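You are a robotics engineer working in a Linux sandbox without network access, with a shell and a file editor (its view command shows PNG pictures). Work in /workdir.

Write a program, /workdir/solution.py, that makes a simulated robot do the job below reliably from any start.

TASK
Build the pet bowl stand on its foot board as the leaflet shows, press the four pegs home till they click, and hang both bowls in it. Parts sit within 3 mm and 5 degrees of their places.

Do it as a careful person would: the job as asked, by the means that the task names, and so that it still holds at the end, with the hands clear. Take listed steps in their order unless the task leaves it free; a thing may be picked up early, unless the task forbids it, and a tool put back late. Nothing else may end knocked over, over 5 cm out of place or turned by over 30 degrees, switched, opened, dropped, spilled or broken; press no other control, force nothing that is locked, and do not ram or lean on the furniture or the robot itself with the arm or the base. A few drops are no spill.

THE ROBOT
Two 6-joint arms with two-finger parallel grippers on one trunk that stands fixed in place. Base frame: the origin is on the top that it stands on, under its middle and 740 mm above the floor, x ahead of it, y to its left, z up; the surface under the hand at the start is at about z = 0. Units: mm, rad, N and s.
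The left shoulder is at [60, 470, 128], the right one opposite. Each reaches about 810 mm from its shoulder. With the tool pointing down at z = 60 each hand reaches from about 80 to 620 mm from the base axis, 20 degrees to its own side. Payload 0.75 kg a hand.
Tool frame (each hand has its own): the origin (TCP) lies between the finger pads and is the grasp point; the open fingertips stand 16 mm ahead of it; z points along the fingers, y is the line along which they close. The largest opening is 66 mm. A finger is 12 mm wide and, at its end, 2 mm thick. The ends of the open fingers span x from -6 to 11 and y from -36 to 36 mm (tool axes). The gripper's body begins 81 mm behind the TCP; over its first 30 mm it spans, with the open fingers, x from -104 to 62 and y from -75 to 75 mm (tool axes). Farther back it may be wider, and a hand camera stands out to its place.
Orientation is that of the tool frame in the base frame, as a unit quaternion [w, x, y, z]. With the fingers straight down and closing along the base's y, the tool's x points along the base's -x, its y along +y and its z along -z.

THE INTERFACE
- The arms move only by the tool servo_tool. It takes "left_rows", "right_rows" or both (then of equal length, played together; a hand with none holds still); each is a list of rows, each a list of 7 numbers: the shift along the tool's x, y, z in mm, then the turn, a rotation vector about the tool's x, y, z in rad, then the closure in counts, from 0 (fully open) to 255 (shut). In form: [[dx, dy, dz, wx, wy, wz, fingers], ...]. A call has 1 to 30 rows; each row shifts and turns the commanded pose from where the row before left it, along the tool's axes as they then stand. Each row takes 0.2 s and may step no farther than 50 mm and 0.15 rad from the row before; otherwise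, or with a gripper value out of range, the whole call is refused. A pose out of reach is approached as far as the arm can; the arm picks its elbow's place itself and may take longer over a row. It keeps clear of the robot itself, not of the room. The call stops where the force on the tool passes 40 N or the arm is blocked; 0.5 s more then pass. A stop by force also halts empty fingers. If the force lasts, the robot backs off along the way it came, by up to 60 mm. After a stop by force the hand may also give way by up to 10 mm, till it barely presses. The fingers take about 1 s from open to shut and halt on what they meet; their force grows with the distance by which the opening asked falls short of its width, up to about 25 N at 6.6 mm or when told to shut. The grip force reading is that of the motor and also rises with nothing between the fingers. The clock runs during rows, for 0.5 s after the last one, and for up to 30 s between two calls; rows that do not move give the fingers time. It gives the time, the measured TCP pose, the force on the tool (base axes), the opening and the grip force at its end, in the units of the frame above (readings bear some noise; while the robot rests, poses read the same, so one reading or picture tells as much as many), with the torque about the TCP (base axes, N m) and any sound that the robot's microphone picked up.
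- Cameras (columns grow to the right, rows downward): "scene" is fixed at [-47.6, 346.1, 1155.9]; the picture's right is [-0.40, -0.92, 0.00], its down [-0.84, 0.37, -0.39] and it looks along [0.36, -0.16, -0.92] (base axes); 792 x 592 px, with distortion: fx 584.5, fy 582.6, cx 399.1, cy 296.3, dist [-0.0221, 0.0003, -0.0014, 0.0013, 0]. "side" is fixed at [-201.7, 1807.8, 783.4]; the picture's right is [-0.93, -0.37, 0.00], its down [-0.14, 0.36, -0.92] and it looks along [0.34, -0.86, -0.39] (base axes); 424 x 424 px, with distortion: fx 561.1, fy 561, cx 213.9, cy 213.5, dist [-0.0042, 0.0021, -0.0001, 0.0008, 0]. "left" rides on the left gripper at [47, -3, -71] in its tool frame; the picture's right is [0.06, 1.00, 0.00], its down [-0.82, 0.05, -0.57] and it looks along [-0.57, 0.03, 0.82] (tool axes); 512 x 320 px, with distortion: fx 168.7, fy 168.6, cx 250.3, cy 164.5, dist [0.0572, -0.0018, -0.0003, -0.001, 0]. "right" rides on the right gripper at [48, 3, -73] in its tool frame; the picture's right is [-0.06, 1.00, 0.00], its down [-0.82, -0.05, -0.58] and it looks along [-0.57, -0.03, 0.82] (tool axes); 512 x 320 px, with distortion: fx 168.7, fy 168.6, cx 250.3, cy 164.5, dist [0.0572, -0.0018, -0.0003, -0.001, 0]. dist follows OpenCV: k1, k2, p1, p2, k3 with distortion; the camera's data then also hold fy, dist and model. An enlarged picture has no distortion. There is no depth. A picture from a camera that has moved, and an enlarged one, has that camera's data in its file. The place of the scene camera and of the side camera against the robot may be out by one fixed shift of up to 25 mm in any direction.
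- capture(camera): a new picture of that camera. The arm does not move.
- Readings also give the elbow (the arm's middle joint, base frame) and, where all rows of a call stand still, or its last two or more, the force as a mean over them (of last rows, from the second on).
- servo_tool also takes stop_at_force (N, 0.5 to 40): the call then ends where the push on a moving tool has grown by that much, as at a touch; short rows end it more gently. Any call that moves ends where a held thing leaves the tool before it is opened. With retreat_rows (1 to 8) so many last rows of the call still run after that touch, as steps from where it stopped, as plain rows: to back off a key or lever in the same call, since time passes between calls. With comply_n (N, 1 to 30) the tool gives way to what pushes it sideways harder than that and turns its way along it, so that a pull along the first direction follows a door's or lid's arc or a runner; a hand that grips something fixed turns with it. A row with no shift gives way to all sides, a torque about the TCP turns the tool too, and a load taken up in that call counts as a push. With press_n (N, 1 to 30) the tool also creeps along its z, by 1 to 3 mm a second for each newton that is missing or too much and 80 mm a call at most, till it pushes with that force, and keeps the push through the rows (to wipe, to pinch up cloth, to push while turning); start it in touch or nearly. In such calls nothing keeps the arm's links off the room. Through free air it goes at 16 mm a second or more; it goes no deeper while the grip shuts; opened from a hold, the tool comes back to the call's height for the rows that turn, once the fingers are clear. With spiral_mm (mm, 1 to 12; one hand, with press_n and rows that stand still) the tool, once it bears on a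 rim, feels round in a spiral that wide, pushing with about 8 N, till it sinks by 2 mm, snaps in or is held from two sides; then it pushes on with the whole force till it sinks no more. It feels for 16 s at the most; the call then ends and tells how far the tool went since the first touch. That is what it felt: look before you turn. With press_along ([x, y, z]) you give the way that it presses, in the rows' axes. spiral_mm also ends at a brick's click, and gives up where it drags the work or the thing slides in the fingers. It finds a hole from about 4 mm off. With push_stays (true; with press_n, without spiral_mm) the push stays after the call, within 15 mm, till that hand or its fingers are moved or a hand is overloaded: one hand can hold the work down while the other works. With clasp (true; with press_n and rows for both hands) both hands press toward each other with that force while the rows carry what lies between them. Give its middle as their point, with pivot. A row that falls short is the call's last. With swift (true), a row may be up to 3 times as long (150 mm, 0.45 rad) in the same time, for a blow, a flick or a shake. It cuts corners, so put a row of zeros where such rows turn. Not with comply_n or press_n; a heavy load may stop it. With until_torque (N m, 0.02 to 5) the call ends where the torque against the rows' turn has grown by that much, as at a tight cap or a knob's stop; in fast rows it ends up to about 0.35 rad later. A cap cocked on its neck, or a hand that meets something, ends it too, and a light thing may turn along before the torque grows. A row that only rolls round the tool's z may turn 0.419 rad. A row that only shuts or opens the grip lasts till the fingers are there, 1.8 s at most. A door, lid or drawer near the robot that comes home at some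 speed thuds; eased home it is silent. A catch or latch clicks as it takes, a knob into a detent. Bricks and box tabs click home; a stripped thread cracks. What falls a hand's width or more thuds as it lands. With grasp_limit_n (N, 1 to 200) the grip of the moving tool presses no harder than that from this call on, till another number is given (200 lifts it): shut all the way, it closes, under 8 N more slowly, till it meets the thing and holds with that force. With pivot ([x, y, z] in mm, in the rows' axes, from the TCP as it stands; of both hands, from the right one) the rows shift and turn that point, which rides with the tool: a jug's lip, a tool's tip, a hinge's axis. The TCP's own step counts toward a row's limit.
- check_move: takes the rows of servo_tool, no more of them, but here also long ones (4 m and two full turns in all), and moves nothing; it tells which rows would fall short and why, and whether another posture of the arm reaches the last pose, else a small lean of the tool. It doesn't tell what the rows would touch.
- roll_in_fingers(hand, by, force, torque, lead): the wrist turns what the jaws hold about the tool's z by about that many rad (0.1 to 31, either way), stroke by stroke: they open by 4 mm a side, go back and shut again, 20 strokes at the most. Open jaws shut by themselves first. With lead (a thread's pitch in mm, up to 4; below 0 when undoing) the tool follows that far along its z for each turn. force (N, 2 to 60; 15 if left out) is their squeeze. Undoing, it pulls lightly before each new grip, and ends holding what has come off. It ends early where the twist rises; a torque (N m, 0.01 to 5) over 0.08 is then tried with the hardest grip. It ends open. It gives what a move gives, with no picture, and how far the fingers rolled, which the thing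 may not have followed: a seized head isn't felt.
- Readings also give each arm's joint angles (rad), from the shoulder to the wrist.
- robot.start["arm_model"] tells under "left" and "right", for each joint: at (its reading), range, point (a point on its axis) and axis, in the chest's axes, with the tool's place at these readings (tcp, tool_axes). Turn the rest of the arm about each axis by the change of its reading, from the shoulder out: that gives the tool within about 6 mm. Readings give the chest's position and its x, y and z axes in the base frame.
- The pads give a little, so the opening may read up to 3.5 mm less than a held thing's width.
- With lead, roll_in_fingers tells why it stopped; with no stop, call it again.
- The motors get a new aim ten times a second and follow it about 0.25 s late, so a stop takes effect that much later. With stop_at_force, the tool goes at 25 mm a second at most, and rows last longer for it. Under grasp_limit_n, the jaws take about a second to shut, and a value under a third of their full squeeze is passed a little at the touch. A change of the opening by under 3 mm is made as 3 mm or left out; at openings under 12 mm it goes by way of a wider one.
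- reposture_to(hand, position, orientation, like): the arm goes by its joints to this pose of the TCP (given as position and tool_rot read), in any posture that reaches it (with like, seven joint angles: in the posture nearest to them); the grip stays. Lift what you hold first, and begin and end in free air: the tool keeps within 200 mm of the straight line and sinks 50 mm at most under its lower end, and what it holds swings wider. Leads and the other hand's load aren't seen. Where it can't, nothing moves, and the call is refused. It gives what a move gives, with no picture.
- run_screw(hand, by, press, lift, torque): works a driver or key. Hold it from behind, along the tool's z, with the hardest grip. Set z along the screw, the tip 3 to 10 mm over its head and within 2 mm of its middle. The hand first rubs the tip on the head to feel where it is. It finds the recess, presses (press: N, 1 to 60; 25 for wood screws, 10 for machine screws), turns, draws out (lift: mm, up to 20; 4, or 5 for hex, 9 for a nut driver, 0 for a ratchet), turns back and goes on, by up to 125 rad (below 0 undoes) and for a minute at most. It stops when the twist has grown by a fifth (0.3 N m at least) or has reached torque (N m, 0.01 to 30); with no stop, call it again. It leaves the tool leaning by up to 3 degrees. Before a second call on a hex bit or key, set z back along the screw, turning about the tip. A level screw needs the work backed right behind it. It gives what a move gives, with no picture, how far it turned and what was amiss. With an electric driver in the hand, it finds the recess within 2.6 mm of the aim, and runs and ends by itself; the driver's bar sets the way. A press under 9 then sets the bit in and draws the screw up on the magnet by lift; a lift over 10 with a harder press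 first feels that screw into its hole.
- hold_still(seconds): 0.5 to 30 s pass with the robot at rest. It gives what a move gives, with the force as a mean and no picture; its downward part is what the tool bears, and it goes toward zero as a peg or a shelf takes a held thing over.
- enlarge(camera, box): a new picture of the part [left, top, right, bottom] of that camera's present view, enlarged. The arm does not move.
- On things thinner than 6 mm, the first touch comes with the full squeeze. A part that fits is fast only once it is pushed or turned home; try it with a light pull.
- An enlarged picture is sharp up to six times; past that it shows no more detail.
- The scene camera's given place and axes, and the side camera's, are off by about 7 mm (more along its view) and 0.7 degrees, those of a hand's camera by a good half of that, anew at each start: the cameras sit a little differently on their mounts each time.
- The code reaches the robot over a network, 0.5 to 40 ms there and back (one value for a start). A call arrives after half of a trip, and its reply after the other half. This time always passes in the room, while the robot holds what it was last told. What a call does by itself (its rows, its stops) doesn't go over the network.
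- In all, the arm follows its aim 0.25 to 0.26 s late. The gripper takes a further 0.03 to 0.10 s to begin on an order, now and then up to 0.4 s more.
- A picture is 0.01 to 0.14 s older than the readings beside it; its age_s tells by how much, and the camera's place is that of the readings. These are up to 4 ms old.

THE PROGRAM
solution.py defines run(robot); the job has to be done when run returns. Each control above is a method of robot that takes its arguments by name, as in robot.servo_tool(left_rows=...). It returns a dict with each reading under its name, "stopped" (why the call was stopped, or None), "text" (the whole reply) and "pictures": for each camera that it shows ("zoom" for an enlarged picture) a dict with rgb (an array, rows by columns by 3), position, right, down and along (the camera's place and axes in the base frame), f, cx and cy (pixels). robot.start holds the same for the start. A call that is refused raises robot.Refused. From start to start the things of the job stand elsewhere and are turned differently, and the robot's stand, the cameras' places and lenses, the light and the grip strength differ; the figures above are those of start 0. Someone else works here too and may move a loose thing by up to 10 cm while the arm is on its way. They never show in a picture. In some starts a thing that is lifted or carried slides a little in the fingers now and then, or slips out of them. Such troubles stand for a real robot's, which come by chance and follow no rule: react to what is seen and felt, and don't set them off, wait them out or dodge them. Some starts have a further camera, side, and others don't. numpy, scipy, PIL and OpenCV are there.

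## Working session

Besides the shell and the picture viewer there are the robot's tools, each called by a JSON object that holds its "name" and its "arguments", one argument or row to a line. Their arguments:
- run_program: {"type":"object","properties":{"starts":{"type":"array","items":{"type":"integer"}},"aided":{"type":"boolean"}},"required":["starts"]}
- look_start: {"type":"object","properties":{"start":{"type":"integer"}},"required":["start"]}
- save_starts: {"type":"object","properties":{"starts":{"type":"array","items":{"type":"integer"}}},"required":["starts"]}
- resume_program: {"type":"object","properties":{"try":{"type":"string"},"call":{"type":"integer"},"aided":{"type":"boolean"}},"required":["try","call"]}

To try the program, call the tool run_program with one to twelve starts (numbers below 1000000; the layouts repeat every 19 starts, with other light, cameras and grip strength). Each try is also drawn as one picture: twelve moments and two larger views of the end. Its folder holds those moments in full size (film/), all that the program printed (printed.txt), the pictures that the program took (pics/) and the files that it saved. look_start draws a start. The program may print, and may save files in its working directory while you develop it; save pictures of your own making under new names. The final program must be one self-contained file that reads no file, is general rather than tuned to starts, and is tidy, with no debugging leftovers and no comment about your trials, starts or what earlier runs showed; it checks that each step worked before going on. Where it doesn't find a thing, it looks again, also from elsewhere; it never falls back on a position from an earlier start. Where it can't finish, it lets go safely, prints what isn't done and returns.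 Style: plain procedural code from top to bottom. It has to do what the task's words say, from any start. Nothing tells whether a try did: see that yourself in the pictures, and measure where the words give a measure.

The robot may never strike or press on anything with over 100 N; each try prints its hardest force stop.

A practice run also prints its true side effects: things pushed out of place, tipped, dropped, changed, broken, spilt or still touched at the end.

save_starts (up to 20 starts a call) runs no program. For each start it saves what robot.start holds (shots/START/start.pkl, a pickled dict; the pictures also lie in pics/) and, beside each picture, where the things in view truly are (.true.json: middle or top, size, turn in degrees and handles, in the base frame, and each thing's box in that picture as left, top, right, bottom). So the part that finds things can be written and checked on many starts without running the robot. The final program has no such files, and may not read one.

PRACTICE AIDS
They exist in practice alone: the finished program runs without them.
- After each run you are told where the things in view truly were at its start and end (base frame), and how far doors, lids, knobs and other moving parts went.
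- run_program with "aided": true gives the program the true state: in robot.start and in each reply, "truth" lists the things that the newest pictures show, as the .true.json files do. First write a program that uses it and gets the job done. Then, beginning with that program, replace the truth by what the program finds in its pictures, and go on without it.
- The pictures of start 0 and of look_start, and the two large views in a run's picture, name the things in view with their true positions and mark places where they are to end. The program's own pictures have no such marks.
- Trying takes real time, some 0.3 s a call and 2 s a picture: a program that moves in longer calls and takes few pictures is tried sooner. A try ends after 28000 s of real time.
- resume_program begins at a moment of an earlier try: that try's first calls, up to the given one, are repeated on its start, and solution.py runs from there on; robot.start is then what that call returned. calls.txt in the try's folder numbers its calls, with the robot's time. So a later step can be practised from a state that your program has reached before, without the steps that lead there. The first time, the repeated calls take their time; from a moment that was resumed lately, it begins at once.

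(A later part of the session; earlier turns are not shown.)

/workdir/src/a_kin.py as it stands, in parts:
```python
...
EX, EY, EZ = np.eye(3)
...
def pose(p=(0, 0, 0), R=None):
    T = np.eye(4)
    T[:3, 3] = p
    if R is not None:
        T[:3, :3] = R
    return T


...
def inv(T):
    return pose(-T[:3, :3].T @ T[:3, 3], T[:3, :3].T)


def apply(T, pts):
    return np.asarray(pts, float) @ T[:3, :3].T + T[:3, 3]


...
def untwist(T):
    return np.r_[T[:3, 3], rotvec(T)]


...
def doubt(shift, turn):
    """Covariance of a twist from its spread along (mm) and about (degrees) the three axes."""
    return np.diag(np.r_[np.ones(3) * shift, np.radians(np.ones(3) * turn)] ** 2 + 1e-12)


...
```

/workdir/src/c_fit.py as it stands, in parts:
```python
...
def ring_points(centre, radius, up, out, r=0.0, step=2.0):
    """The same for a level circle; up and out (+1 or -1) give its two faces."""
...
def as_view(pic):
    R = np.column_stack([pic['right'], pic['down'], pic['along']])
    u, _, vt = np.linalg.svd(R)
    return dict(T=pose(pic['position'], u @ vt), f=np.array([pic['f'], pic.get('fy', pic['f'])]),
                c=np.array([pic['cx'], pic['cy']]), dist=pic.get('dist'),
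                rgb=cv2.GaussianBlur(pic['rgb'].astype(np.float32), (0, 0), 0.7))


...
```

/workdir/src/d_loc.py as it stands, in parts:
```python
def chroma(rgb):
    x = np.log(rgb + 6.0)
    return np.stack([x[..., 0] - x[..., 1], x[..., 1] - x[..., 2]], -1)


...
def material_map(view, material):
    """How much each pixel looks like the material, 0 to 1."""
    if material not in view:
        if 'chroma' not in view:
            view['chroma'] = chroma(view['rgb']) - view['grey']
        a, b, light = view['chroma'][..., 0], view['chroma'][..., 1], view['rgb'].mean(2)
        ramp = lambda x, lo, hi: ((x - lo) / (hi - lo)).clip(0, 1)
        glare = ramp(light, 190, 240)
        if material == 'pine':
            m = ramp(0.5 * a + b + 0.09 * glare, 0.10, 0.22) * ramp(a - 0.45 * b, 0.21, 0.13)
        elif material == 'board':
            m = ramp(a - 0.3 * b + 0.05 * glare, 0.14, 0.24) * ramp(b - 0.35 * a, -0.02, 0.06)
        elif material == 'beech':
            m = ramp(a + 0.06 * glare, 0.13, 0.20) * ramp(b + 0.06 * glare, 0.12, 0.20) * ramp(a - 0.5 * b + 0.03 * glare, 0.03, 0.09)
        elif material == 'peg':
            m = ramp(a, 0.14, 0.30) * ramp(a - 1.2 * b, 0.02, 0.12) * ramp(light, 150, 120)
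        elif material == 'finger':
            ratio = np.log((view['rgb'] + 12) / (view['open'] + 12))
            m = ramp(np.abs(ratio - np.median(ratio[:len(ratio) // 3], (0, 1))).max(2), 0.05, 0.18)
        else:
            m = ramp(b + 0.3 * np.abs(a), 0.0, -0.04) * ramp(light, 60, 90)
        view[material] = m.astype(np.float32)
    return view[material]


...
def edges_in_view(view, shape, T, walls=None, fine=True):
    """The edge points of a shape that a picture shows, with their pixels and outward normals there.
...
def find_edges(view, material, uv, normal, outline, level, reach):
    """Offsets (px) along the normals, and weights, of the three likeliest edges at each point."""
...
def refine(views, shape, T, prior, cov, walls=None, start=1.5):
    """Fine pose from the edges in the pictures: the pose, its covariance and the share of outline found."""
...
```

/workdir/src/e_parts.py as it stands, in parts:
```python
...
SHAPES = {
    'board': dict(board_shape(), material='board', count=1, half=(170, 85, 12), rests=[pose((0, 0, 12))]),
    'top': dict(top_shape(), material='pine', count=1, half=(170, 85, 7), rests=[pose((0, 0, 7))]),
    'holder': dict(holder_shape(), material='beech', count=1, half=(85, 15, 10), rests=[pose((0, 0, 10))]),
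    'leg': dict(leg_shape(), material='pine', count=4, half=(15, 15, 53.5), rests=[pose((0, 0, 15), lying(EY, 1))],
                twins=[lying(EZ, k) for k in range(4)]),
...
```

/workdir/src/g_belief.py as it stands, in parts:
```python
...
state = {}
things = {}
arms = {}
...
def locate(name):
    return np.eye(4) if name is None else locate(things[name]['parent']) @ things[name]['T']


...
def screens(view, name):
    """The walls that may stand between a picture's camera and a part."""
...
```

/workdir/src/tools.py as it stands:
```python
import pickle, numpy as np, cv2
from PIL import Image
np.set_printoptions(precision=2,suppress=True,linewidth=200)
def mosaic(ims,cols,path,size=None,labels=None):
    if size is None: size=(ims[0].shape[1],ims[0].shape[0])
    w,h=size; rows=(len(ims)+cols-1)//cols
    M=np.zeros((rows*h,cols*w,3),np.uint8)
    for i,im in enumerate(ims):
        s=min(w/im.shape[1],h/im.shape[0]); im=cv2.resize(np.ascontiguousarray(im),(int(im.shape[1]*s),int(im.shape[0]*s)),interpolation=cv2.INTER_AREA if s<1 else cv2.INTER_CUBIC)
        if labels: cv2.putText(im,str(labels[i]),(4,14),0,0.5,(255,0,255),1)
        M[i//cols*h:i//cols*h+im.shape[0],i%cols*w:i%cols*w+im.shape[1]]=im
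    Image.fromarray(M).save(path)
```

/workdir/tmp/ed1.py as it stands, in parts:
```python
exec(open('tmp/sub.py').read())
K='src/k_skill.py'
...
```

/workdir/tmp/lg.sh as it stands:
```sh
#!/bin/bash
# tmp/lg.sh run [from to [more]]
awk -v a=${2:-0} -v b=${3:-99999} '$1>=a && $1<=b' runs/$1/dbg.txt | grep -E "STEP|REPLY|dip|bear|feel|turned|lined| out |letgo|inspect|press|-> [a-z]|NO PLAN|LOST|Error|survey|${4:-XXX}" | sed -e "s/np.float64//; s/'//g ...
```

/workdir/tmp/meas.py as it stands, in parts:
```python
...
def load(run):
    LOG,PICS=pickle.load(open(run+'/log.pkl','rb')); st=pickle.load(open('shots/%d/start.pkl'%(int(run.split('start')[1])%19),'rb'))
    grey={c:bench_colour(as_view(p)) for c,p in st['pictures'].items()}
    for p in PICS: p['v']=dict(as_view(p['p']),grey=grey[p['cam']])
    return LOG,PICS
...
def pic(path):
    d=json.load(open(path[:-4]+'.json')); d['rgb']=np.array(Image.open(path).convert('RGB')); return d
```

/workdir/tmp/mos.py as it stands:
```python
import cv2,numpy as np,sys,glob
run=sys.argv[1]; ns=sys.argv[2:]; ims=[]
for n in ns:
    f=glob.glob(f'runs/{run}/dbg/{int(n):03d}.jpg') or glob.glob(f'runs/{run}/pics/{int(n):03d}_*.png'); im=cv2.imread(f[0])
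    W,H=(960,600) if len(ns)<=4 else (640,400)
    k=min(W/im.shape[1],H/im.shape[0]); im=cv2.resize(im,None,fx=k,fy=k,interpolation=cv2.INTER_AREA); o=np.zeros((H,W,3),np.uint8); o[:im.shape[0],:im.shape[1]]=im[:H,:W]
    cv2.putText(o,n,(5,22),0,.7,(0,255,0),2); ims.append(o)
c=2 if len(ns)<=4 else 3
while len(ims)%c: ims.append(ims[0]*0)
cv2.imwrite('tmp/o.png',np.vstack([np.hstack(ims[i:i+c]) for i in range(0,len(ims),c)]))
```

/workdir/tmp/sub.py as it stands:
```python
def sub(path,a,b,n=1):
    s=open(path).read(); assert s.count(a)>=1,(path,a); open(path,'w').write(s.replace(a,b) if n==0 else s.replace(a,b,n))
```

View /workdir/runs/024_start9/film.png

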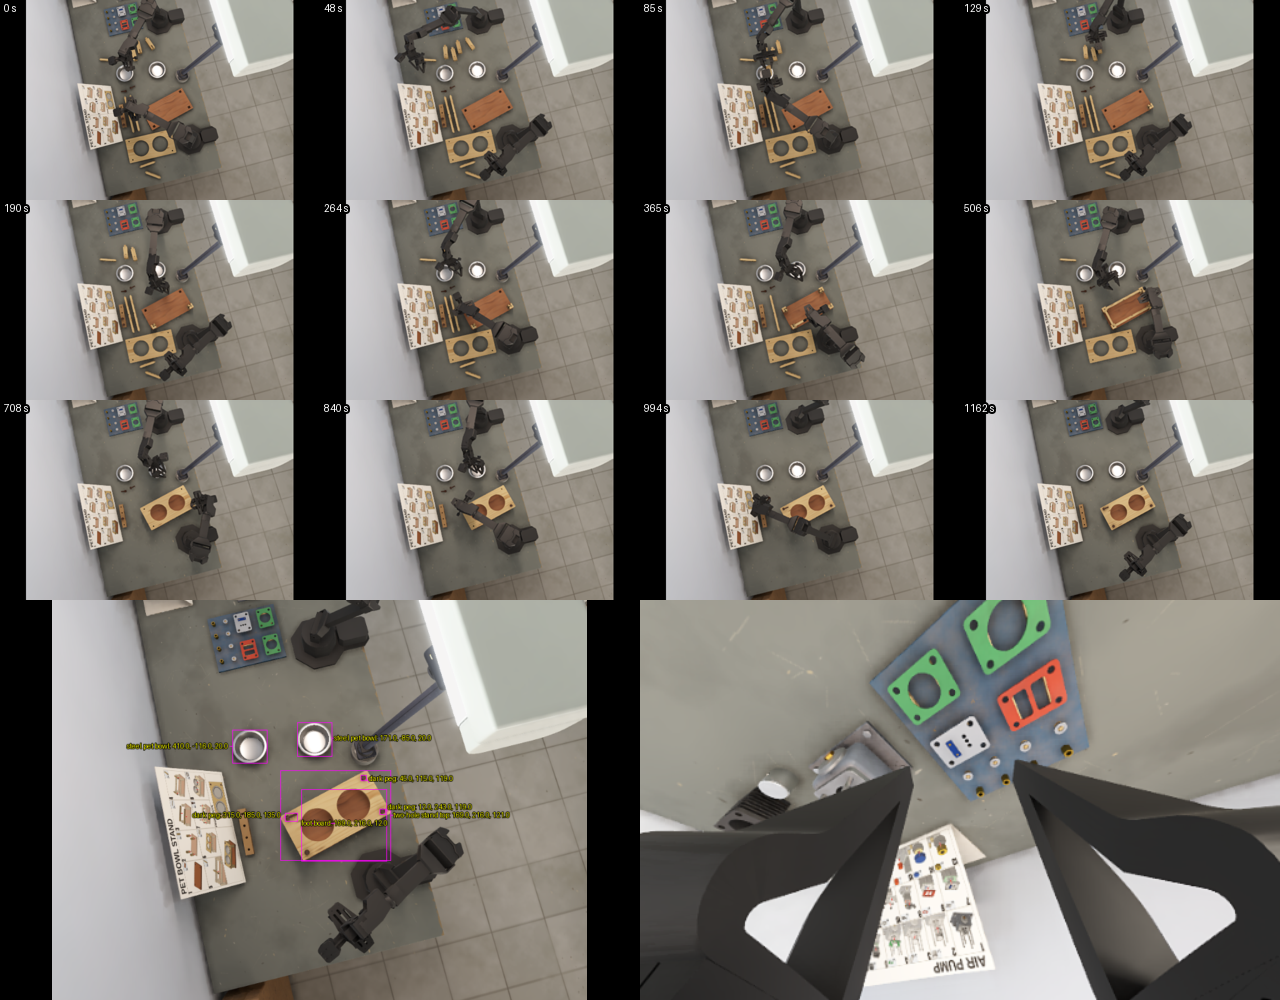

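```bash
cd /workdir; tmp/lg.sh 024_start9 575 840 "obs .* peg.*False|slid"
```

```text
575 620 STEP place left 10 53.5 [(left, 14)] 0.0 cpu 0
583 634 slide left . 0.1 -> None 
589 636 lined 0.0 tilt 1 [[0.5 -0.7 4.5] [-0.0 -0.7 3.3] [0.5 0.4 3.4] [-0.1 0.4 2.1]] [-0.5 0.2 0.2]
590 637 dip 1.8 [[0.9 -0.4 1.4] [0.4 -0.4 1.0] [0.9 0.6 0.6] [0.4 0.6 0.2]] [-0.2 0.2 0.2] F [-0.9, -1.2, 2.6]
591 638 slide left . 0.1 -> None 
591 638 slid [[-0.6 0.4 5.7] [-0.1 0.4 6.0] [-0.6 -0.8 5.7] [-0.1 -0.8 6.0]] [ 0.1 -0. -0.2] F [1.6, -0.2, -7.7]
597 640 lined 0.0 tilt 1 [[-0.3 0.6 4.9] [0.3 0.6 3.2] [-0.3 -0.7 5.0] [0.3 -0.7 3.3]] [-0.8 -0. -0.2]
598 641 dip 2.9 [[-0.3 1.1 0.9] [0.3 1.1 0.5] [-0.4 -0.4 0.4] [0.3 -0.4 0.1]] [-0.2 0.1 -0.3] F [-0.6, 0.1, 2.8]
599 643 slide left . 0.1 -> None 
599 643 slid [[-1.1 1.1 4.3] [-0.7 1.1 4.6] [-1.1 0.3 5.0] [-0.7 0.3 5.3]] [ 0.2 -0.1 -0.2] F [0.8, -1.1, -7.5]
606 645 lined 0.0 tilt 1 [[-0.1 0.8 4.8] [0.7 0.8 2.9] [-0.1 -0.8 5.1] [0.7 -0.8 3.2]] [-0.8 -0.1 -0.3]
607 646 dip 2.6 [[-0.1 0.1 2.1] [0.1 0.1 1.3] [-0.1 -0.4 2.2] [0.1 -0.4 1.4]] [-0.4 -0. -0.1] F [-1.3, 4.0, -2.4]
607 646 letgo [[-0.1 0.1 2.1] [0.1 0.1 1.3] [-0.1 -0.4 2.2] [0.1 -0.4 1.4]] [-0.4 -0. -0.1] F [-1.3, 4.0, -2.4]
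610 651 slide left . 0.3 -> None 
613 651 inspect True [[-0.0 0.0 0.7] [0.1 0.0 0.4] [-0.0 -0.3 0.9] [0.1 -0.3 0.6]] [-0.1 -0. -0.1] sd [0.4 0.5 0.3 0.2 0.1 0.2]
613 651 STEP pick left peg 1 46 [(left, 0)] 0.0 cpu 0
617 660 slide left . 0.4 -> None 
618 660 obs left peg 1 False 0.53 [-0. 0.3 -0.3 -0.6 -0.2 0.1] prior [0.5 0.5 0.5 1.2 1.2 1. ]
618 660 obs left peg 1 False 0.56 [-0.2 0.3 -2.2 -0.1 -0.3 -0.3] prior [12. 12. 2.1 2.3 2.3 8.1]
618 660 close_in left peg 1 . 46 -> not there 
618 660 pick . -> not there 
626 668 survey . -> . cpu 0.8
626 668 STEP pick left peg 2 46 [(left, 1)] 0.4 cpu 0
630 680 slide left . 0.4 -> None 
632 681 slide left . 0.1 -> None 
635 684 slide left . 0.3 -> None 
636 684 STEP place left 12 44.3 [(left, 13)] 0.3 cpu 0
644 702 slide left . 0.1 -> None 
652 705 lined 0 tilt 20 [[0.1 0.1 31.3]] [-0.4 0.2 -0.5]
653 707 dip 7.8 [[0.1 0.2 23.2]] [ 1.1 -1.2 -0.6] F [1.6, 2.3, 0.8]
655 707 out [0] 0 [[0.0 0.1 23.2]] [ 1.1 -1.3 -0.5]
656 708 slide left . 0.1 -> None 
656 708 slid [[0.7 -0.7 16.4]] [-0.4 0.4 0.1] F [-4.3, -4.4, 5.2]
657 708 obs right peg 2 False 0.43 [ 0.5 -0. 0.2 -0.2 -0.8 -0. ] prior [1.3 0.6 0.8 1.3 4. 1.2]
658 708 out [0] 0 [[2.1 -0.9 15.9]] [-0.8 -1.2 0.2]
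659 710 slide left . 0.1 -> None 
659 710 slid [[1.6 -1.3 10.0]] [-0.2 -0. 0.2] F [-1.0, 0.9, 12.4]
660 710 obs right peg 2 False 0.34 [-0.2 0.1 1. 0.1 0.5 0. ] prior [1.5 0.6 1. 1.4 4.6 1.3]
661 710 out [0] 0 [[1.8 -1.3 9.9]] [-0.3 -0.2 0.2]
662 712 slide left . 0.1 -> None 
662 712 slid [[1.0 -1.8 6.7]] [-0.6 0.1 0.2] F [1.3, 1.0, 15.5]
663 712 obs right peg 2 False 0.50 [ 0.2 -0.1 1. -0.4 -1.5 0. ] prior [1.7 0.6 1.2 1.5 5. 1.3]
664 712 out [0] 0 [[0.9 -1.5 6.6]] [-0.4 0.4 0.2]
664 712 letgo [[0.9 -1.5 6.6]] [-0.4 0.4 0.2] F [1.3, 1.0, 15.5]
667 716 slide left . 0.3 -> None 
668 716 obs right peg 2 False 0.54 [ 0.8 0.5 3.5 0.5 -0.3 -0.1] prior [1.2 1.3 4.3 1.5 5. 2. ]
669 716 obs left peg 2 False 0.00 [ -0.6 0.9 -21.6 1.8 2.7 -3.6] prior [1.2 1.3 4.3 1.5 5. 2. ]
672 720 obs left peg 2 False 0.51 [ 0.1 0. 0.3 0.1 -0.1 0. ] prior [0.9 0.6 4. 1.4 2.5 2. ]
673 720 obs left peg 2 False 0.40 [ 0.6 -0.7 0.5 -0.2 -2.4 0. ] prior [0.8 0.6 4. 1.4 2.5 2. ]
673 720 inspect True [[-2.2 0.5 4.7]] [1. 5. 0.1] sd [0.8 0.6 4. 1.4 2.5 2. ]
677 726 slide left . 0.1 -> None 
680 729 dip 4.0 [[-2.3 0.7 3.1]] [ 1.5 4.6 -0.1] F [0.8, 5.4, 7.0]
681 729 REPLY servo_tool [heard: snap]
681 730 bear 10 None short [ 0.5 -0.1 1.7] tilt 0 F [-1.1, -4.0, 19.5]
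682 732 bear 17 None short [ 0.6 -0.1 1.9] tilt 0 F [-2.2, -5.9, 25.3]
683 733 bear 24 None short [ 0.6 -0.1 1.9] tilt 0 F [-3.2, -5.8, 38.1]
684 733 REPLY servo_tool [stopped in row 4 (left hand): the force on the tool passed its limit at 42 N (the readings are from after the stop); the com
684 735 bear 31 stopped in row 4 (left hand): the force on the tool passed its limit at 42 N (the readings are from after the stop); the commanded pos
685 737 slide left . 0.2 -> None 
686 738 pressed (left, False)
687 738 obs right peg 2 False 0.47 [ 0.4 -0.1 -3.3 0.1 0.8 -0. ] prior [1.2 1.3 2.6 1.5 5. 2. ]
693 743 obs left peg 2 False 0.61 [ 0.7 0.3 0.3 0. -0.7 -0. ] prior [0.7 0.5 0.5 1.3 2.3 2. ]
693 743 inspect True [[-0.4 -0.9 -3.4]] [-0.2 1.7 0.2] sd [0.7 0.5 0.5 1.3 2.3 2. ]
693 743 STEP pick left peg 1 46 [(left, 1)] 0.4 cpu 0
697 758 slide left . 0.4 -> None 
699 760 slide left . 0.1 -> None 
702 763 slide left . 0.3 -> None 
703 763 STEP place left 13 44.3 [(left, 13)] 0.3 cpu 0
710 773 slide left . 0.1 -> None 
711 773 obs right peg 1 False 0.40 [ 0.1 1.3 4.3 1. 1.2 -0.5] prior [1.2 0.6 1.3 0.8 2.9 1.2]
716 775 obs right peg 1 False 0.48 [-0.1 1.7 3.9 1.2 1.1 -0.7] prior [1.2 0.5 1.2 0.8 2.8 1.2]
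720 778 lined 0 tilt 17 [[0.1 -0.6 31.2]] [ 0.2 -1.1 0.5]
721 779 dip 7.7 [[0.3 -0.9 25.8]] [ 1.1 -1. 0.5] F [-5.5, 7.7, 1.7]
722 780 dip 2.3 [[0.6 -1.1 25.9]] [ 1.1 -1.1 0.5] F [-4.6, 4.1, 4.2]
723 780 obs right peg 1 False 0.49 [-1.5 1.1 3.6 0.5 4. -0.3] prior [1.8 0.6 1.3 0.8 4.8 1.2]
724 780 out [1] 0 [[-1.5 -1.1 26.1]] [1.1 1.2 0.5]
725 780 REPLY servo_tool [the left tool went since the first touch: [7.7, 8.2, -7.1]]
726 798 feel 5 6 None 18.1 s [[9.8 3.3 19.1]] [0.7 0.5 0.5] F [0.9, -0.7, 1.0]
728 798 obs right peg 1 False 0.18 [-9.2 2.9 -5.8 0.7 17.8 -0.3] prior [1.8 0.9 1.7 0.8 4. 1.3]
731 801 slide left . 0.1 -> None 
731 801 slid [[9.7 1.0 20.4]] [-0.9 -1.6 0.3] F [7.9, -4.8, 8.6]
732 801 obs right peg 1 False 0.27 [-11.2 0.7 -3.5 0.6 27.8 -0.4] prior [2.1 0.6 1.7 0.8 5.6 1.3]
733 801 out [0] 0 [[9.6 1.2 20.9]] [-1. 0.1 0.2]
734 803 slide left . 0.1 -> None 
734 803 slid [[11.1 0.8 20.2]] [-0.7 -1.9 0.2] F [5.8, 0.4, 13.6]
735 803 obs right peg 1 False 0.17 [-15.7 1.3 -6.5 0.5 35.8 -0.3] prior [2.3 0.5 1.8 0.8 6.4 1.3]
736 803 out [0] 0 [[13.4 1.2 20.6]] [-0.7 -3.8 0.3]
737 804 slide left . 0.1 -> None 
737 804 slid [[-0.3 -0.1 33.5]] [-0.1 0.2 0.3] F [-1.0, 1.5, -2.9]
738 804 obs right peg 1 False 0.04 [-3.4 0.9 -1.3 0.2 7.5 -0.1] prior [2. 0.8 1.7 0.8 4.9 1.3]
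743 807 obs right peg 1 False 0.06 [-0.3 0. -0.3 0. 0.8 -0. ] prior [1.7 0.5 1.5 0.8 4.5 1.3]
744 807 lined 0 tilt 17 [[0.5 -1.1 32.2]] [0.1 0.4 1. ]
745 808 dip 8.7 [[0.8 0.1 23.4]] [1.4 0.7 0.9] F [0.0, -0.4, 1.8]
746 808 obs right peg 1 False 0.06 [-4.4 0.4 -2.3 0.2 11. -0.2] prior [2. 0.5 1.5 0.8 5.5 1.3]
747 808 out [0] 0 [[2.4 0.2 23.6]] [ 1.4 -1.5 0.9]
748 810 slide left . 0.1 -> None 
748 810 slid [[2.1 0.4 20.4]] [-0.4 -0.4 0.3] F [3.3, -4.8, 5.9]
749 810 obs right peg 1 False 0.09 [-5.5 0.4 -2.8 0.3 13.6 -0.2] prior [2.1 0.5 1.6 0.8 5.8 1.4]
750 810 out [0] 0 [[3.3 0.4 20.7]] [-0.4 -1.9 0.3]
751 812 slide left . 0.1 -> None 
751 812 slid [[6.1 -0.2 17.4]] [-0.8 -1.1 0. ] F [3.3, 1.9, 8.2]
752 812 obs right peg 1 False 0.06 [-3.3 0.1 -2.8 0.1 7. -0. ] prior [2.1 0.5 1.7 0.8 5.8 1.4]
753 812 out [0] 0 [[9.0 -0.2 16.8]] [-0.8 -4.2 0.1]
754 814 slide left . 0.1 -> None 
754 814 slid [[7.4 0.1 14.5]] [-0.8 -1.5 0.3] F [-0.4, 5.8, 5.2]
755 814 obs right peg 1 False 0.04 [ 0.5 -0. 0.4 -0. -1.1 0. ] prior [2.4 0.5 1.8 0.8 6.3 1.4]
756 814 obs left peg 1 False 0.54 [ 1.7 0. -0.2 0. -3.7 -0. ] prior [2.3 0.3 1.7 0.8 6.3 1.4]
757 814 obs right peg 1 False 0.19 [-24.1 0.2 -2.5 0.2 40.5 -0.2] prior [ 4.8 0.5 3.6 0.8 11.8 1.5]
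758 814 obs left peg 1 False 0.44 [ 4.1 0.1 1.1 0. -11.1 -0. ] prior [ 4.8 0.3 3.6 0.8 11.8 1.5]
758 814 out [0] 0 [[7.8 0.1 14.2]] [-0.7 -1.5 0.2]
759 816 slide left . 0.1 -> None 
759 816 slid [[8.6 -0.7 12.4]] [-1. -1.5 0.2] F [6.4, -1.0, 12.5]
760 816 obs right peg 1 False 0.58 [-10.9 -0.1 11.1 0.3 53.1 -0.4] prior [ 4.9 0.5 3.7 0.8 12.5 1.5]
761 816 obs left peg 1 False 0.47 [ 4.7 0. 0.1 0. -12.2 -0. ] prior [ 4.9 0.4 3.7 0.8 12.5 1.5]
762 816 obs right peg 1 False 0.51 [-12.1 -0. 10.1 0.1 53.6 -0.2] prior [ 6.5 0.5 4.8 0.8 16. 1.5]
763 816 obs left peg 1 False 0.27 [ 8.3 0.2 2.9 0.1 -25.4 -0.1] prior [ 6.4 0.4 4.8 0.8 16. 1.5]
763 816 out [0] 0 [[8.8 -0.5 12.3]] [-0.9 -1.5 0.2]
764 818 slide left . 0.1 -> None 
764 818 slid [[8.5 -0.2 11.3]] [-0.8 -1.5 0.3] F [5.2, 0.7, 10.1]
765 818 obs right peg 1 False 0.52 [-11.9 -0.1 10.7 0.2 54.3 -0.2] prior [ 6.6 0.5 4.9 0.8 16.5 1.5]
766 818 obs left peg 1 False 0.28 [ 3.9 -0.1 0.4 0. -3.6 -0. ] prior [ 6.6 0.4 4.9 0.8 16.5 1.5]
767 818 obs right peg 1 False 0.55 [-12. -0. 10.7 0.1 54.3 -0.1] prior [ 7.8 0.5 5.8 0.8 19.3 1.6]
768 818 obs left peg 1 False 0.00 [-12.7 0.4 -27.5 -0.7 12.7 -7.6] prior [ 7.8 0.4 5.8 0.8 19.3 1.6]
768 818 out [0] 0 [[8.7 -0.1 11.2]] [-0.8 -1.4 0.4]
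769 820 slide left . 0.1 -> None 
769 820 slid [[8.8 0.2 10.1]] [-0.6 -1.5 0.2] F [6.1, -0.4, 10.1]
770 820 obs right peg 1 False 0.16 [-26.1 0.1 1.8 0. 57.6 -0. ] prior [ 7.9 0.5 5.9 0.8 19.7 1.6]
771 820 obs left peg 1 False 0.00 [-14.8 0.3 -31.4 -3.1 16.9 -3.8] prior [ 7.9 0.4 5.8 0.8 19.7 1.6]
772 820 obs right peg 1 False 0.59 [-10.7 -0.1 12.2 -0.2 56.7 -0.1] prior [ 8.9 0.5 6.6 0.9 22.1 1.6]
773 820 obs left peg 1 False 0.00 [-12.5 0.6 -23.9 -1.8 14.1 -1. ] prior [ 8.9 0.4 6.6 0.8 22.1 1.6]
773 820 out [0] 0 [[8.7 0.2 10.1]] [-0.6 -1.5 0.2]
774 822 slide left . 0.1 -> None 
774 822 slid [[5.8 1.2 7.6]] [-0.4 -1.1 0.4] F [2.9, 1.6, 7.1]
775 822 obs right peg 1 False 0.25 [-22.5 0. 6.5 0. 60.3 -0.1] prior [ 9. 0.5 6.7 0.9 22.4 1.7]
776 822 obs left peg 1 False 0.33 [-4. 0.1 -0.1 0. 0.9 0. ] prior [ 9. 0.4 6.7 0.9 22.4 1.7]
777 822 obs right peg 1 False 0.61 [-10.7 -0.1 13.5 -0. 60.9 -0.3] prior [ 9.9 0.5 7.4 0.9 24.6 1.7]
778 822 obs left peg 1 False 0.00 [-13.9 -0.9 -21.3 -1.8 30.3 -0.1] prior [ 9.9 0.5 7.4 0.9 24.6 1.7]
778 822 out [0] 0 [[6.1 1.1 7.4]] [-0.4 -1.1 0.4]
779 824 slide left . 0.1 -> None 
779 824 slid [[5.8 1.3 7.1]] [-0.3 -1. 0.4] F [1.8, 2.4, 5.4]
780 824 obs right peg 1 False 0.57 [-12.2 -0.1 12.7 -0.2 61.8 -0.1] prior [10. 0.5 7.4 0.9 24.9 1.7]
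781 824 obs left peg 1 False 0.50 [ 4.6 0.1 3.4 -0.1 -10.8 0.1] prior [10. 0.5 7.4 0.9 24.9 1.7]
782 824 obs right peg 1 False 0.48 [-28.9 -0.1 3.9 -0.2 61.7 -0.2] prior [10.8 0.5 8.1 0.9 26.8 1.7]
783 824 obs left peg 1 False 0.35 [-3.8 0. 0.4 0. 3.3 0. ] prior [10.8 0.5 8. 0.9 26.8 1.7]
783 824 out [0] 0 [[5.9 1.3 7.0]] [-0.3 -1. 0.4]
783 824 letgo [[5.9 1.3 7.0]] [-0.3 -1. 0.4] F [1.8, 2.4, 5.4]
786 828 slide left . 0.3 -> None 
787 828 obs right peg 1 False 0.26 [ 1.2 -1.6 2.2 0.4 2.1 -0.1] prior [1.5 1.8 4.5 1.5 5. 2. ]
789 828 obs scene peg 1 False 0.41 [ 0.2 0.7 -1.8 -0.4 0.9 0.1] prior [1.1 0.7 3.5 1.4 3.7 2. ]
791 832 obs left peg 1 False 0.36 [ 0.2 0.1 3.2 0. -1.5 0. ] prior [1.2 0.7 3.5 1.5 3.7 2. ]
792 832 obs left peg 1 False 0.14 [-0.5 -0.1 3.7 -0.1 -0.7 -0.1] prior [1.1 0.7 3.5 1.5 3.7 2. ]
792 832 inspect True [[-0.2 1.7 2.5]] [-0.2 6.5 0.3] sd [0.9 0.9 3.5 1.5 3.7 2. ]
794 834 obs left peg 1 False 0.59 [ 0.1 0.8 -2.5 -0.4 1.2 -0.1] prior [0.9 0.6 3.5 1.4 3.2 2. ]
796 838 slide left . 0.1 -> None 
797 838 obs left peg 1 False 0.51 [ 0.2 0.5 -1.7 -0.4 0.8 -0.1] prior [0.9 0.6 3.5 1.4 3.2 2. ]
799 840 dip 4.0 [[0.2 0.9 2.0]] [-0.9 5.9 0. ] F [1.5, 1.4, 9.1]
800 842 bear 10 None short [-2.1 0.1 -3.5] tilt 0 F [5.0, -3.2, 23.9]
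801 843 bear 17 None short [-1.6 -0. -3.2] tilt 0 F [4.1, -2.0, 31.4]
802 845 bear 24 None short [-1. -0.4 -3. ] tilt 0 F [3.0, -0.1, 36.7]
803 845 REPLY servo_tool [stopped in row 3 (left hand): the force on the tool passed its limit at 40 N (the readings are from after the stop); the com
803 846 bear 31 stopped in row 3 (left hand): the force on the tool passed its limit at 40 N (the readings are from after the stop); the commanded pos
804 848 slide left . 0.2 -> None 
805 850 pressed (left, False)
806 850 obs right peg 1 False 0.25 [ 1.5 -1.6 0.8 0.5 4.6 -0. ] prior [1.2 1.3 2. 1.5 5. 2. ]
807 850 obs left peg 1 False 0.54 [ 1.1 0.1 -0.5 -0.4 6.2 0.2] prior [1.1 1.2 2. 1.5 5. 2. ]
811 854 obs left peg 1 False 0.60 [ 0.8 -0.6 -0.8 0.4 4.8 0. ] prior [1.1 1.2 2. 1.5 5. 2. ]
812 854 obs left peg 1 False 0.36 [ 0.8 -0.9 1.4 0.7 10.6 0. ] prior [1.1 1.2 2. 1.5 5. 2. ]
813 854 obs right peg 1 False 0.41 [ 5.9 -4.6 -10.7 -0.4 -21.9 -0.3] prior [ 3. 3.1 11.3 4.5 15. 6. ]
814 854 obs left peg 1 False 0.40 [ 0.7 0.1 -15.2 -0.3 -12.9 0. ] prior [ 3. 3.1 11.3 4.5 15. 6. ]
815 854 obs scene peg 1 False 0.00 [ 0.9 -7.3 -44.9 -8.2 12.3 8.9] prior [ 3. 3.1 11.3 4.5 15. 6. ]
816 854 obs left peg 1 False 0.23 [-0.8 0.5 3.4 0.3 6.4 -0. ] prior [ 3. 3.1 11.3 4.5 15. 6. ]
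817 854 obs left peg 1 False 0.52 [ 2.8 3.5 -5.3 -2.6 26.1 0.8] prior [ 3. 3.1 11.3 4.5 15. 6. ]
817 854 inspect False [[-0.0 -0.1 13.8]] [ 0. -0. -0.] sd [ 3. 3. 11.3 4.5 15. 6. ]
817 854 make_sure left peg 1 13 -> not in its seat cpu 2.7
817 854 place . -> not in its seat cpu 8.0
826 869 survey . -> . cpu 1.1
833 874 survey . -> . cpu 1.0
840 879 survey . -> . cpu 1.0
840 879 STEP pick left peg 4 46 [(left, 4)] 2.0 cpu 1
```

```bash
cd /workdir; python3 tmp/mos.py 024_start9 618 651 652 657 711 716 723 728 693
```

```text
(no output)
```

View /workdir/tmp/o.png

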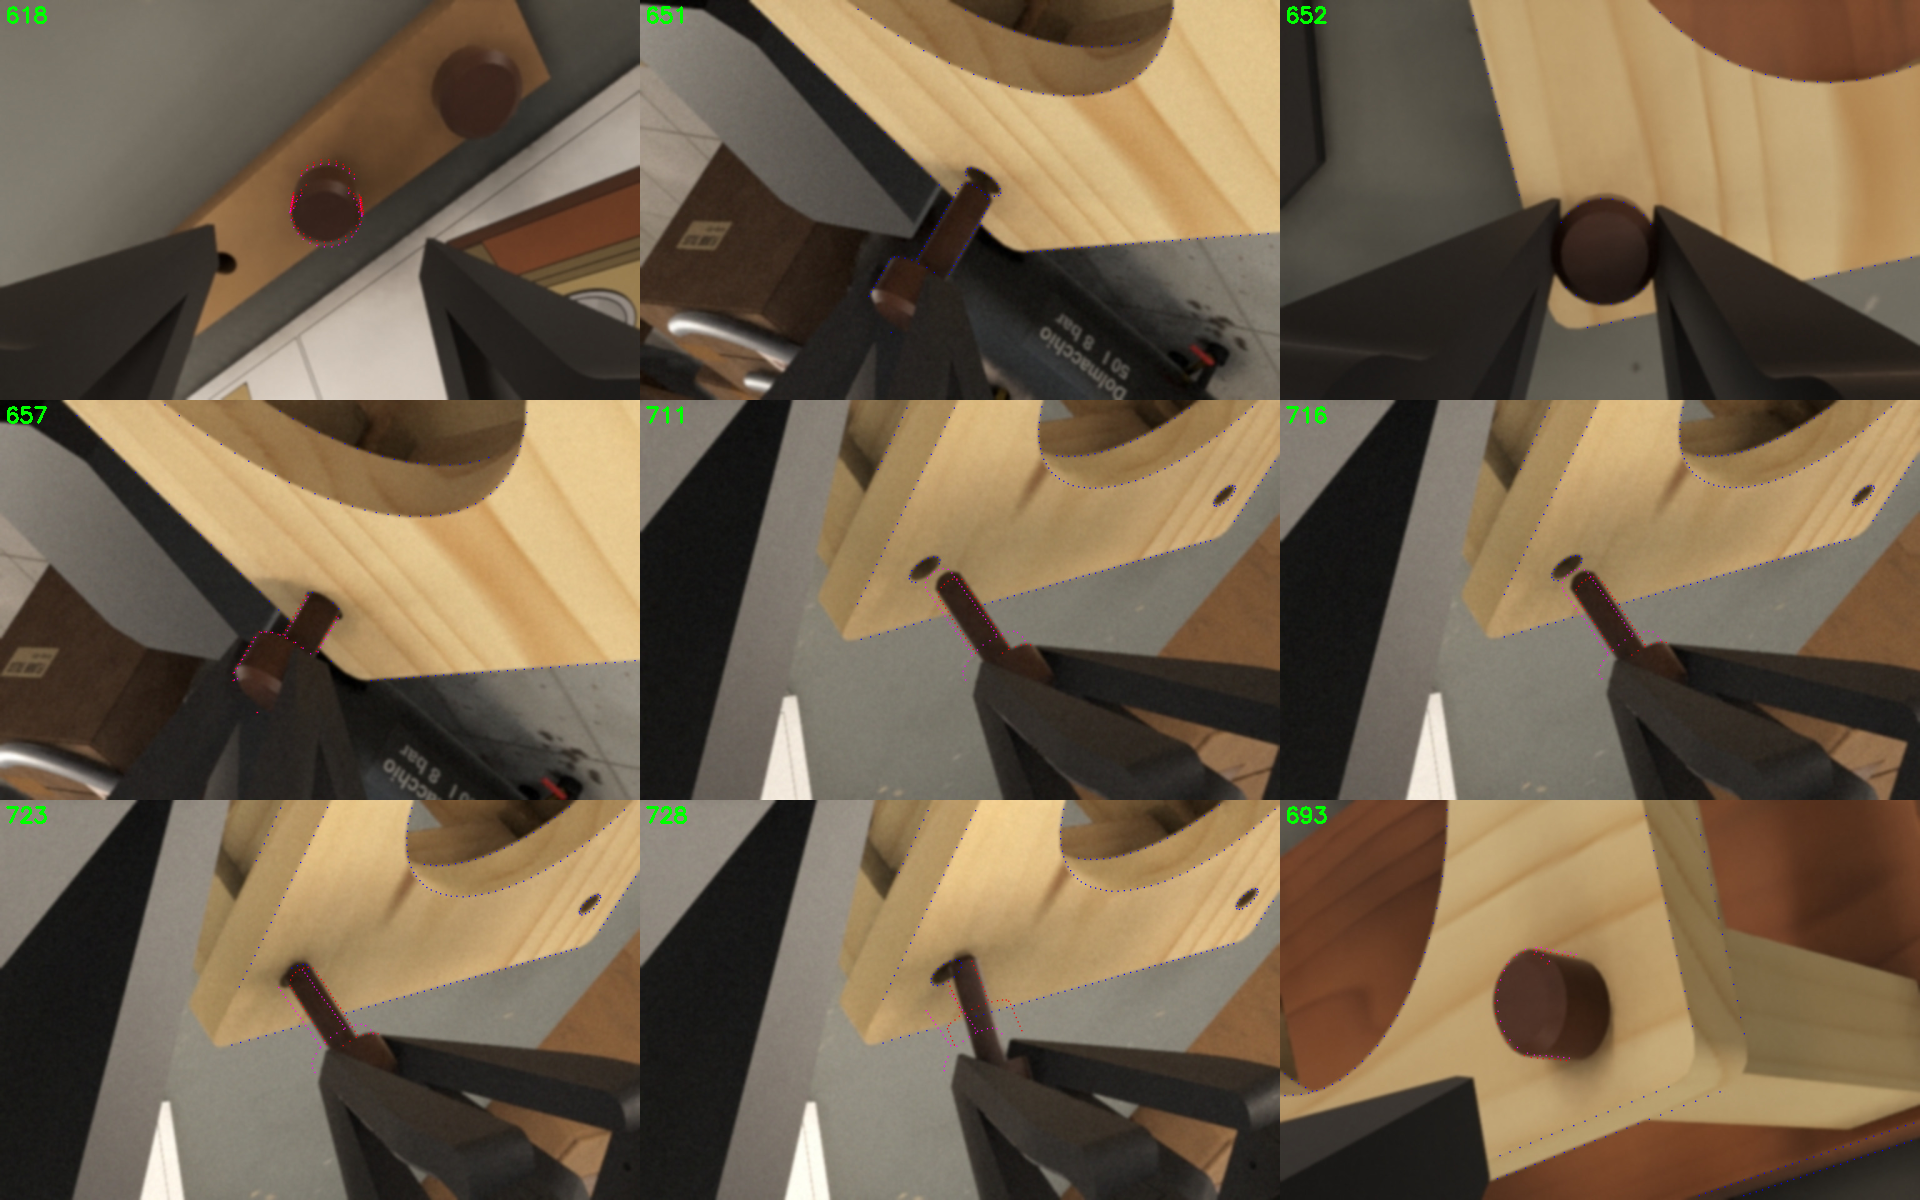

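```bash
cd /workdir; cat > tmp/pk.py <<'E'
exec(open('tmp/meas.py').read())
import pickle,copy
def picmap(run):
    """call number -> picture path"""
    calls=pickle.load(open('runs/%s/calls.pkl'%run,'rb')); fs=sorted(glob.glob('runs/%s/pics/*.json'%run),key=lambda f:int(f.split('/')[-1].split('_')[0]))
    J=[(f,json.load(open(f))) for f in fs]; out={}; j=0
    for n,(k,kw,r) in enumerate(calls,1):
        if k in('capture','enlarge'):
            p=list(r['pictures'].values())[0]
            for i in range(j,len(J)):
                d=J[i][1]
                if abs(d['f']-p['f'])<.2 and abs(d['cx']-p['cx'])<.2 and np.abs(np.array(d['position'])-p['position']).max()<.11: out[n]=(J[i][0][:-5]+'.png',kw['camera']); j=i+1; break
    return out
def getview(run,n,M={}):
    if run not in M: M[run]=picmap(run),pickle.load(open(sorted(glob.glob('runs/%s/ck_*.pkl'%run))[0],'rb'))[0]['lens']
    f,cam=M[run][0][n]
    return dict(as_view(pic(f)),grey=M[run][1][cam]['grey'],frame=cam+' camera',raw=pic(f)['rgb'])
E
cat > tmp/t10.py <<'E'
exec(open('tmp/pk.py').read())
ims=[]
for n,box in ((618,(190,90,330,230)),(651,(160,120,320,280)),(711,(210,110,370,270)),(728,(200,100,360,260)),(693,(140,90,300,250))):
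    v=getview('024_start9',n); x0,y0,x1,y1=box
    a=cv2.resize(v['raw'][y0:y1,x0:x1],(380,380),interpolation=cv2.INTER_CUBIC); a=(255*(a/255.)**.6).astype(np.uint8)
    m=cv2.resize(material_map(v,'peg')[y0:y1,x0:x1],(380,380))
    ims.append(np.vstack([a[...,::-1],np.dstack([(m*255).astype(np.uint8)]*3)]))
cv2.imwrite('tmp/o.png',np.hstack(ims))
E
python3 tmp/t10.py
```

```text
(no output)
```

View /workdir/tmp/o.png

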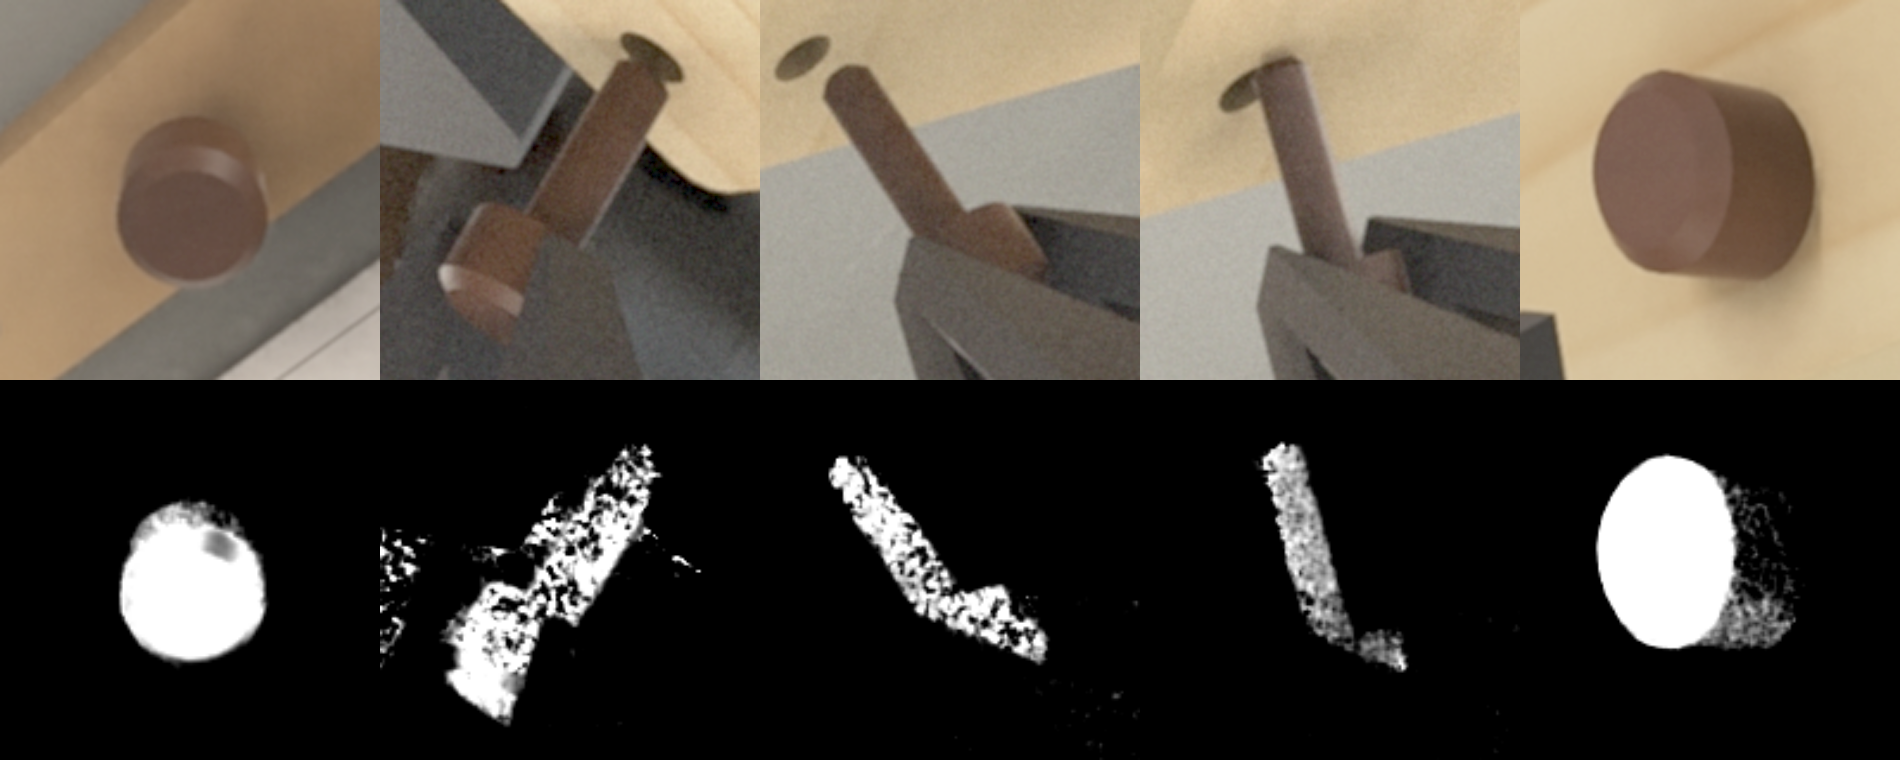

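```bash
cd /workdir; for s in 0 2 7; do echo == $s; grep -E "obs .* peg . False" runs/024_start$s/dbg.txt | awk '{printf "%s:%s:%s ", $1,$4,$8}' | cut -c1-900; echo; done; python3 - <<'E'
exec(open('tmp/pk.py').read())
for n,pts in ((618,dict(top=(260,172),side=(262,138),holder=(300,120),shadow=(268,127),bench=(100,50))),(651,dict(shaft=(255,180),head=(208,225),hole=(274,145),pine=(330,120),finger=(240,250),box=(60,190))),(711,dict(shaft=(262,168),head=(312,210),hole=(228,134),pine=(280,100),finger=(300,240))),(728,dict(shaft=(266,150),head=(303,212))),(693,dict(top=(200,160),side=(245,165),side2=(250,145),shadow=(262,195),pine=(200,80),board=(50,100),board2=(440,130),leg=(450,200)))):
    v=getview('024_start9',n); rgb=cv2.GaussianBlur(v['rgb'],(0,0),2); c=chroma(rgb)-v['grey']
    print(n,' '.join('%s(%.2f %.2f %d)'%(k,*c[y,x],rgb[y,x].mean()) for k,(x,y) in pts.items()))
E
```

```text
== 0
458:left:0.57 638:left:0.50 644:right:0.07 646:right:0.15 651:right:0.15 657:right:0.27 660:right:0.30 663:right:0.21 666:right:0.39 674:right:0.30 679:right:0.19 682:right:0.20 685:right:0.18 688:right:0.10 692:right:0.10 697:right:0.14 700:right:0.18 703:right:0.21 706:right:0.21 709:right:0.18 712:right:0.17 715:right:0.12 716:left:0.41 717:scene:0.42 720:right:0.10 721:left:0.38 723:right:0.14 724:left:0.57 725:right:0.55 726:left:0.50 728:right:0.13 731:right:0.27 734:right:0.16 737:right:0.21 740:right:0.12 744:left:0.20 745:scene:0.27 750:right:0.54 751:left:0.27 753:right:0.42 754:left:0.28 755:right:0.50 756:left:0.36 758:right:0.40 759:left:0.54 760:right:0.14 761:left:0.57 763:right:0.30 764:left:0.61 766:left:0.57 769:left:0.59 771:left:0.62 774:left:0.59 776:left:0.00 779:left:0.59 781:left:0.59 784:left:0.57 786:left:0.38 790:right:0.43 792:scene:0.63 794:left:0.57 795:left

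== 2
1401:left:0.62 1403:left:0.51 1429:scene:0.05 1430:right:0.38 1432:right:0.57 1433:left:0.64 1434:scene:0.04 1438:right:0.04 1439:left:0.56 1443:left:0.49 1446:left:0.26 1446:left:0.30 1447:right:0.58 1448:left:0.09 1449:scene:0.47 1452:left:0.58 1454:right:0.65 1455:left:0.53 1456:right:0.61 1457:left:0.60 1459:right:0.58 1460:left:0.57 1467:left:0.61 1470:right:0.50 1471:left:0.60 1473:left:0.32 1476:left:0.23 1479:left:0.32 1481:left:0.53 1485:right:0.62 1486:left:0.44 1489:left:0.44 1490:left:0.65 1505:right:0.15 1506:left:0.00 1510:left:0.23 1511:left:0.25 1516:left:0.37 1527:right:0.46 1533:left:0.60 1536:left:0.56 1571:right:0.57 1599:right:0.58 1604:left:0.49 1618:right:0.52 1619:left:0.00 1624:left:0.53 1627:right:0.53 1629:right:0.59 1629:right:0.48 1645:right:0.49 1645:right:0.59 1665:right:0.55 1665:right:0.53 1673:right:0.60 1674:scene:0.63 1707:left:0.59 1710:left:0.55 1715

== 7
1427:left:0.38 1427:left:0.59 

618 top(0.33 0.11 37) side(0.39 0.26 41) holder(0.29 0.32 72) shadow(0.28 0.29 58) bench(0.00 0.01 117)
651 shaft(0.38 0.19 34) head(0.42 0.25 34) hole(0.27 0.37 23) pine(0.12 0.23 176) finger(0.09 0.04 35) box(0.16 0.21 71)
711 shaft(0.33 0.16 33) head(0.38 0.21 34) hole(0.20 0.32 38) pine(0.15 0.27 129) finger(0.08 0.02 45)
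728 shaft(0.25 0.08 47) head(0.20 0.06 49)
693 top(0.34 0.11 55) side(0.41 0.34 33) side2(0.37 0.31 31) shadow(0.22 0.34 87) pine(0.12 0.25 151) board(0.43 0.31 67) board2(0.13 0.27 105) leg(0.12 0.27 109)
```

```bash
cd /workdir; python3 - <<'E'
exec(open('tmp/sub.py').read())
sub('src/d_loc.py',"""            m = ramp(a, 0.14, 0.30) * ramp(a - 1.2 * b, 0.02, 0.12) * ramp(light, 150, 120)
""","""            a, b = (cv2.GaussianBlur(c, (0, 0), 1.2) for c in (a, b))
            m = np.maximum(ramp(a, 0.14, 0.30) * ramp(a - 1.2 * b, 0.02, 0.12) * ramp(light, 150, 120), ramp(a - 0.6 * b, 0.10, 0.17) * ramp(light, 70, 50))
""")
E
cat > tmp/t11.py <<'E'
exec(open('tmp/pk.py').read())
def peg(R=9,h=12,r=4,L=42,c=2.6,ct=1.6):
    z=L/2
    rows = ring_points(EZ * z, R, 1, 1, c) + ring_points(EZ * (z-h), R, -1, 1, 0.3) + ring_points(EZ * -z, r, -1, 1, ct)
    for radius, lo, hi in ((R, z-h+.7, z-2), (r, 2-z, z-h-.7)):
        rows += [np.r_[0, 0, zz, way * EZ, np.zeros(6), radius] for zz in np.arange(lo, hi, 1.3) for way in (1, -1)]
    return dict(edges=np.array(rows), boxes=[], holes=[], rods=[(R-.4, z-h+.2, z-2), (r-.3, 1.5-z, z-h+.2)],material='peg',half=(9,9,21))
s,t,a,n=pickle.load(open('runs/024_start9/ck_693.pkl','rb'))
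state.update(s); things.update(t); arms.update(a)
v=getview('024_start9',693); v['T']=locate(v['frame'])
top=locate('top'); 
U,post,share=refine([v],SHAPES['top'],top,top,doubt(.5,.2),screens(v,'top')); print('top',share,untwist(inv(top)@U).round(2)); top=U
P=locate('peg 2'); x,y,_=apply(inv(top),P[:3,3])
for R in (8.5,9,9.5):
  for h in (11,12,13,14):
    T=top@pose((x,y,7+h-21)); sh=peg(R,h)
    U,post,share=refine([v],sh,T,T,doubt((2,2,.01),(.01,.01,.01)),screens(v,'peg 2'))
    Pp,N,O,uv,nrm,sc,lev=edges_in_view(v,sh,U,screens(v,'peg 2')); off,st=find_edges(v,'peg',uv,nrm,O,lev,6)
    print(R,h,'%.2f'%share,'rms px %.2f'%np.sqrt(np.mean(off[O,0]**2)),apply(inv(top),U[:3,3]).round(1),'px/mm %.1f'%np.median(sc))
T=top@pose((x,y,7+12-21)); sh=peg(9,12); U,post,share=refine([v],sh,T,T,doubt((2,2,.01),(.01,.01,.01)),screens(v,'peg 2'))
k=6; im=cv2.resize((255*(v['raw']/255.)**.6).astype(np.uint8),None,fx=k,fy=k,interpolation=cv2.INTER_CUBIC)
for u in edges_in_view(v,sh,U,screens(v,'peg 2'))[3]: cv2.circle(im,tuple(np.round((u+.5)*k-.5).astype(int)),2,(0,255,0),-1)
cv2.imwrite('tmp/o.png',im[100*k:230*k,150*k:300*k,::-1])
E
python3 tmp/t11.py
```

```text
top 0.8428571428571429 [ 0.12  0.38 -0.19  0.   -0.    0.  ]
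8.5 11 0.57 rms px 2.69 [-143.3   65.4   -3. ] px/mm 3.6
8.5 12 0.77 rms px 2.19 [-144.5   65.8   -2. ] px/mm 3.6
8.5 13 0.87 rms px 2.11 [-145.6   66.2   -1. ] px/mm 3.6
8.5 14 0.78 rms px 2.51 [-146.8   66.7    0. ] px/mm 3.7
9 11 0.92 rms px 1.34 [-144.    65.3   -3. ] px/mm 3.6
9 12 0.87 rms px 1.51 [-145.1   65.6   -2. ] px/mm 3.6
9 13 0.62 rms px 2.62 [-146.3   66.1   -1. ] px/mm 3.6
9 14 0.59 rms px 687257.09 [-147.4   66.5   -0. ] px/mm 3.7
9.5 11 0.62 rms px 3.24 [-144.5   65.    -3. ] px/mm 3.6
9.5 12 0.54 rms px 1430222.78 [-145.6   65.2   -2. ] px/mm 3.7
9.5 13 0.38 rms px 909339.87 [-146.8   66.5   -1. ] px/mm 3.7
9.5 14 0.46 rms px 994186.67 [-147.8   66.1   -0. ] px/mm 3.7
```

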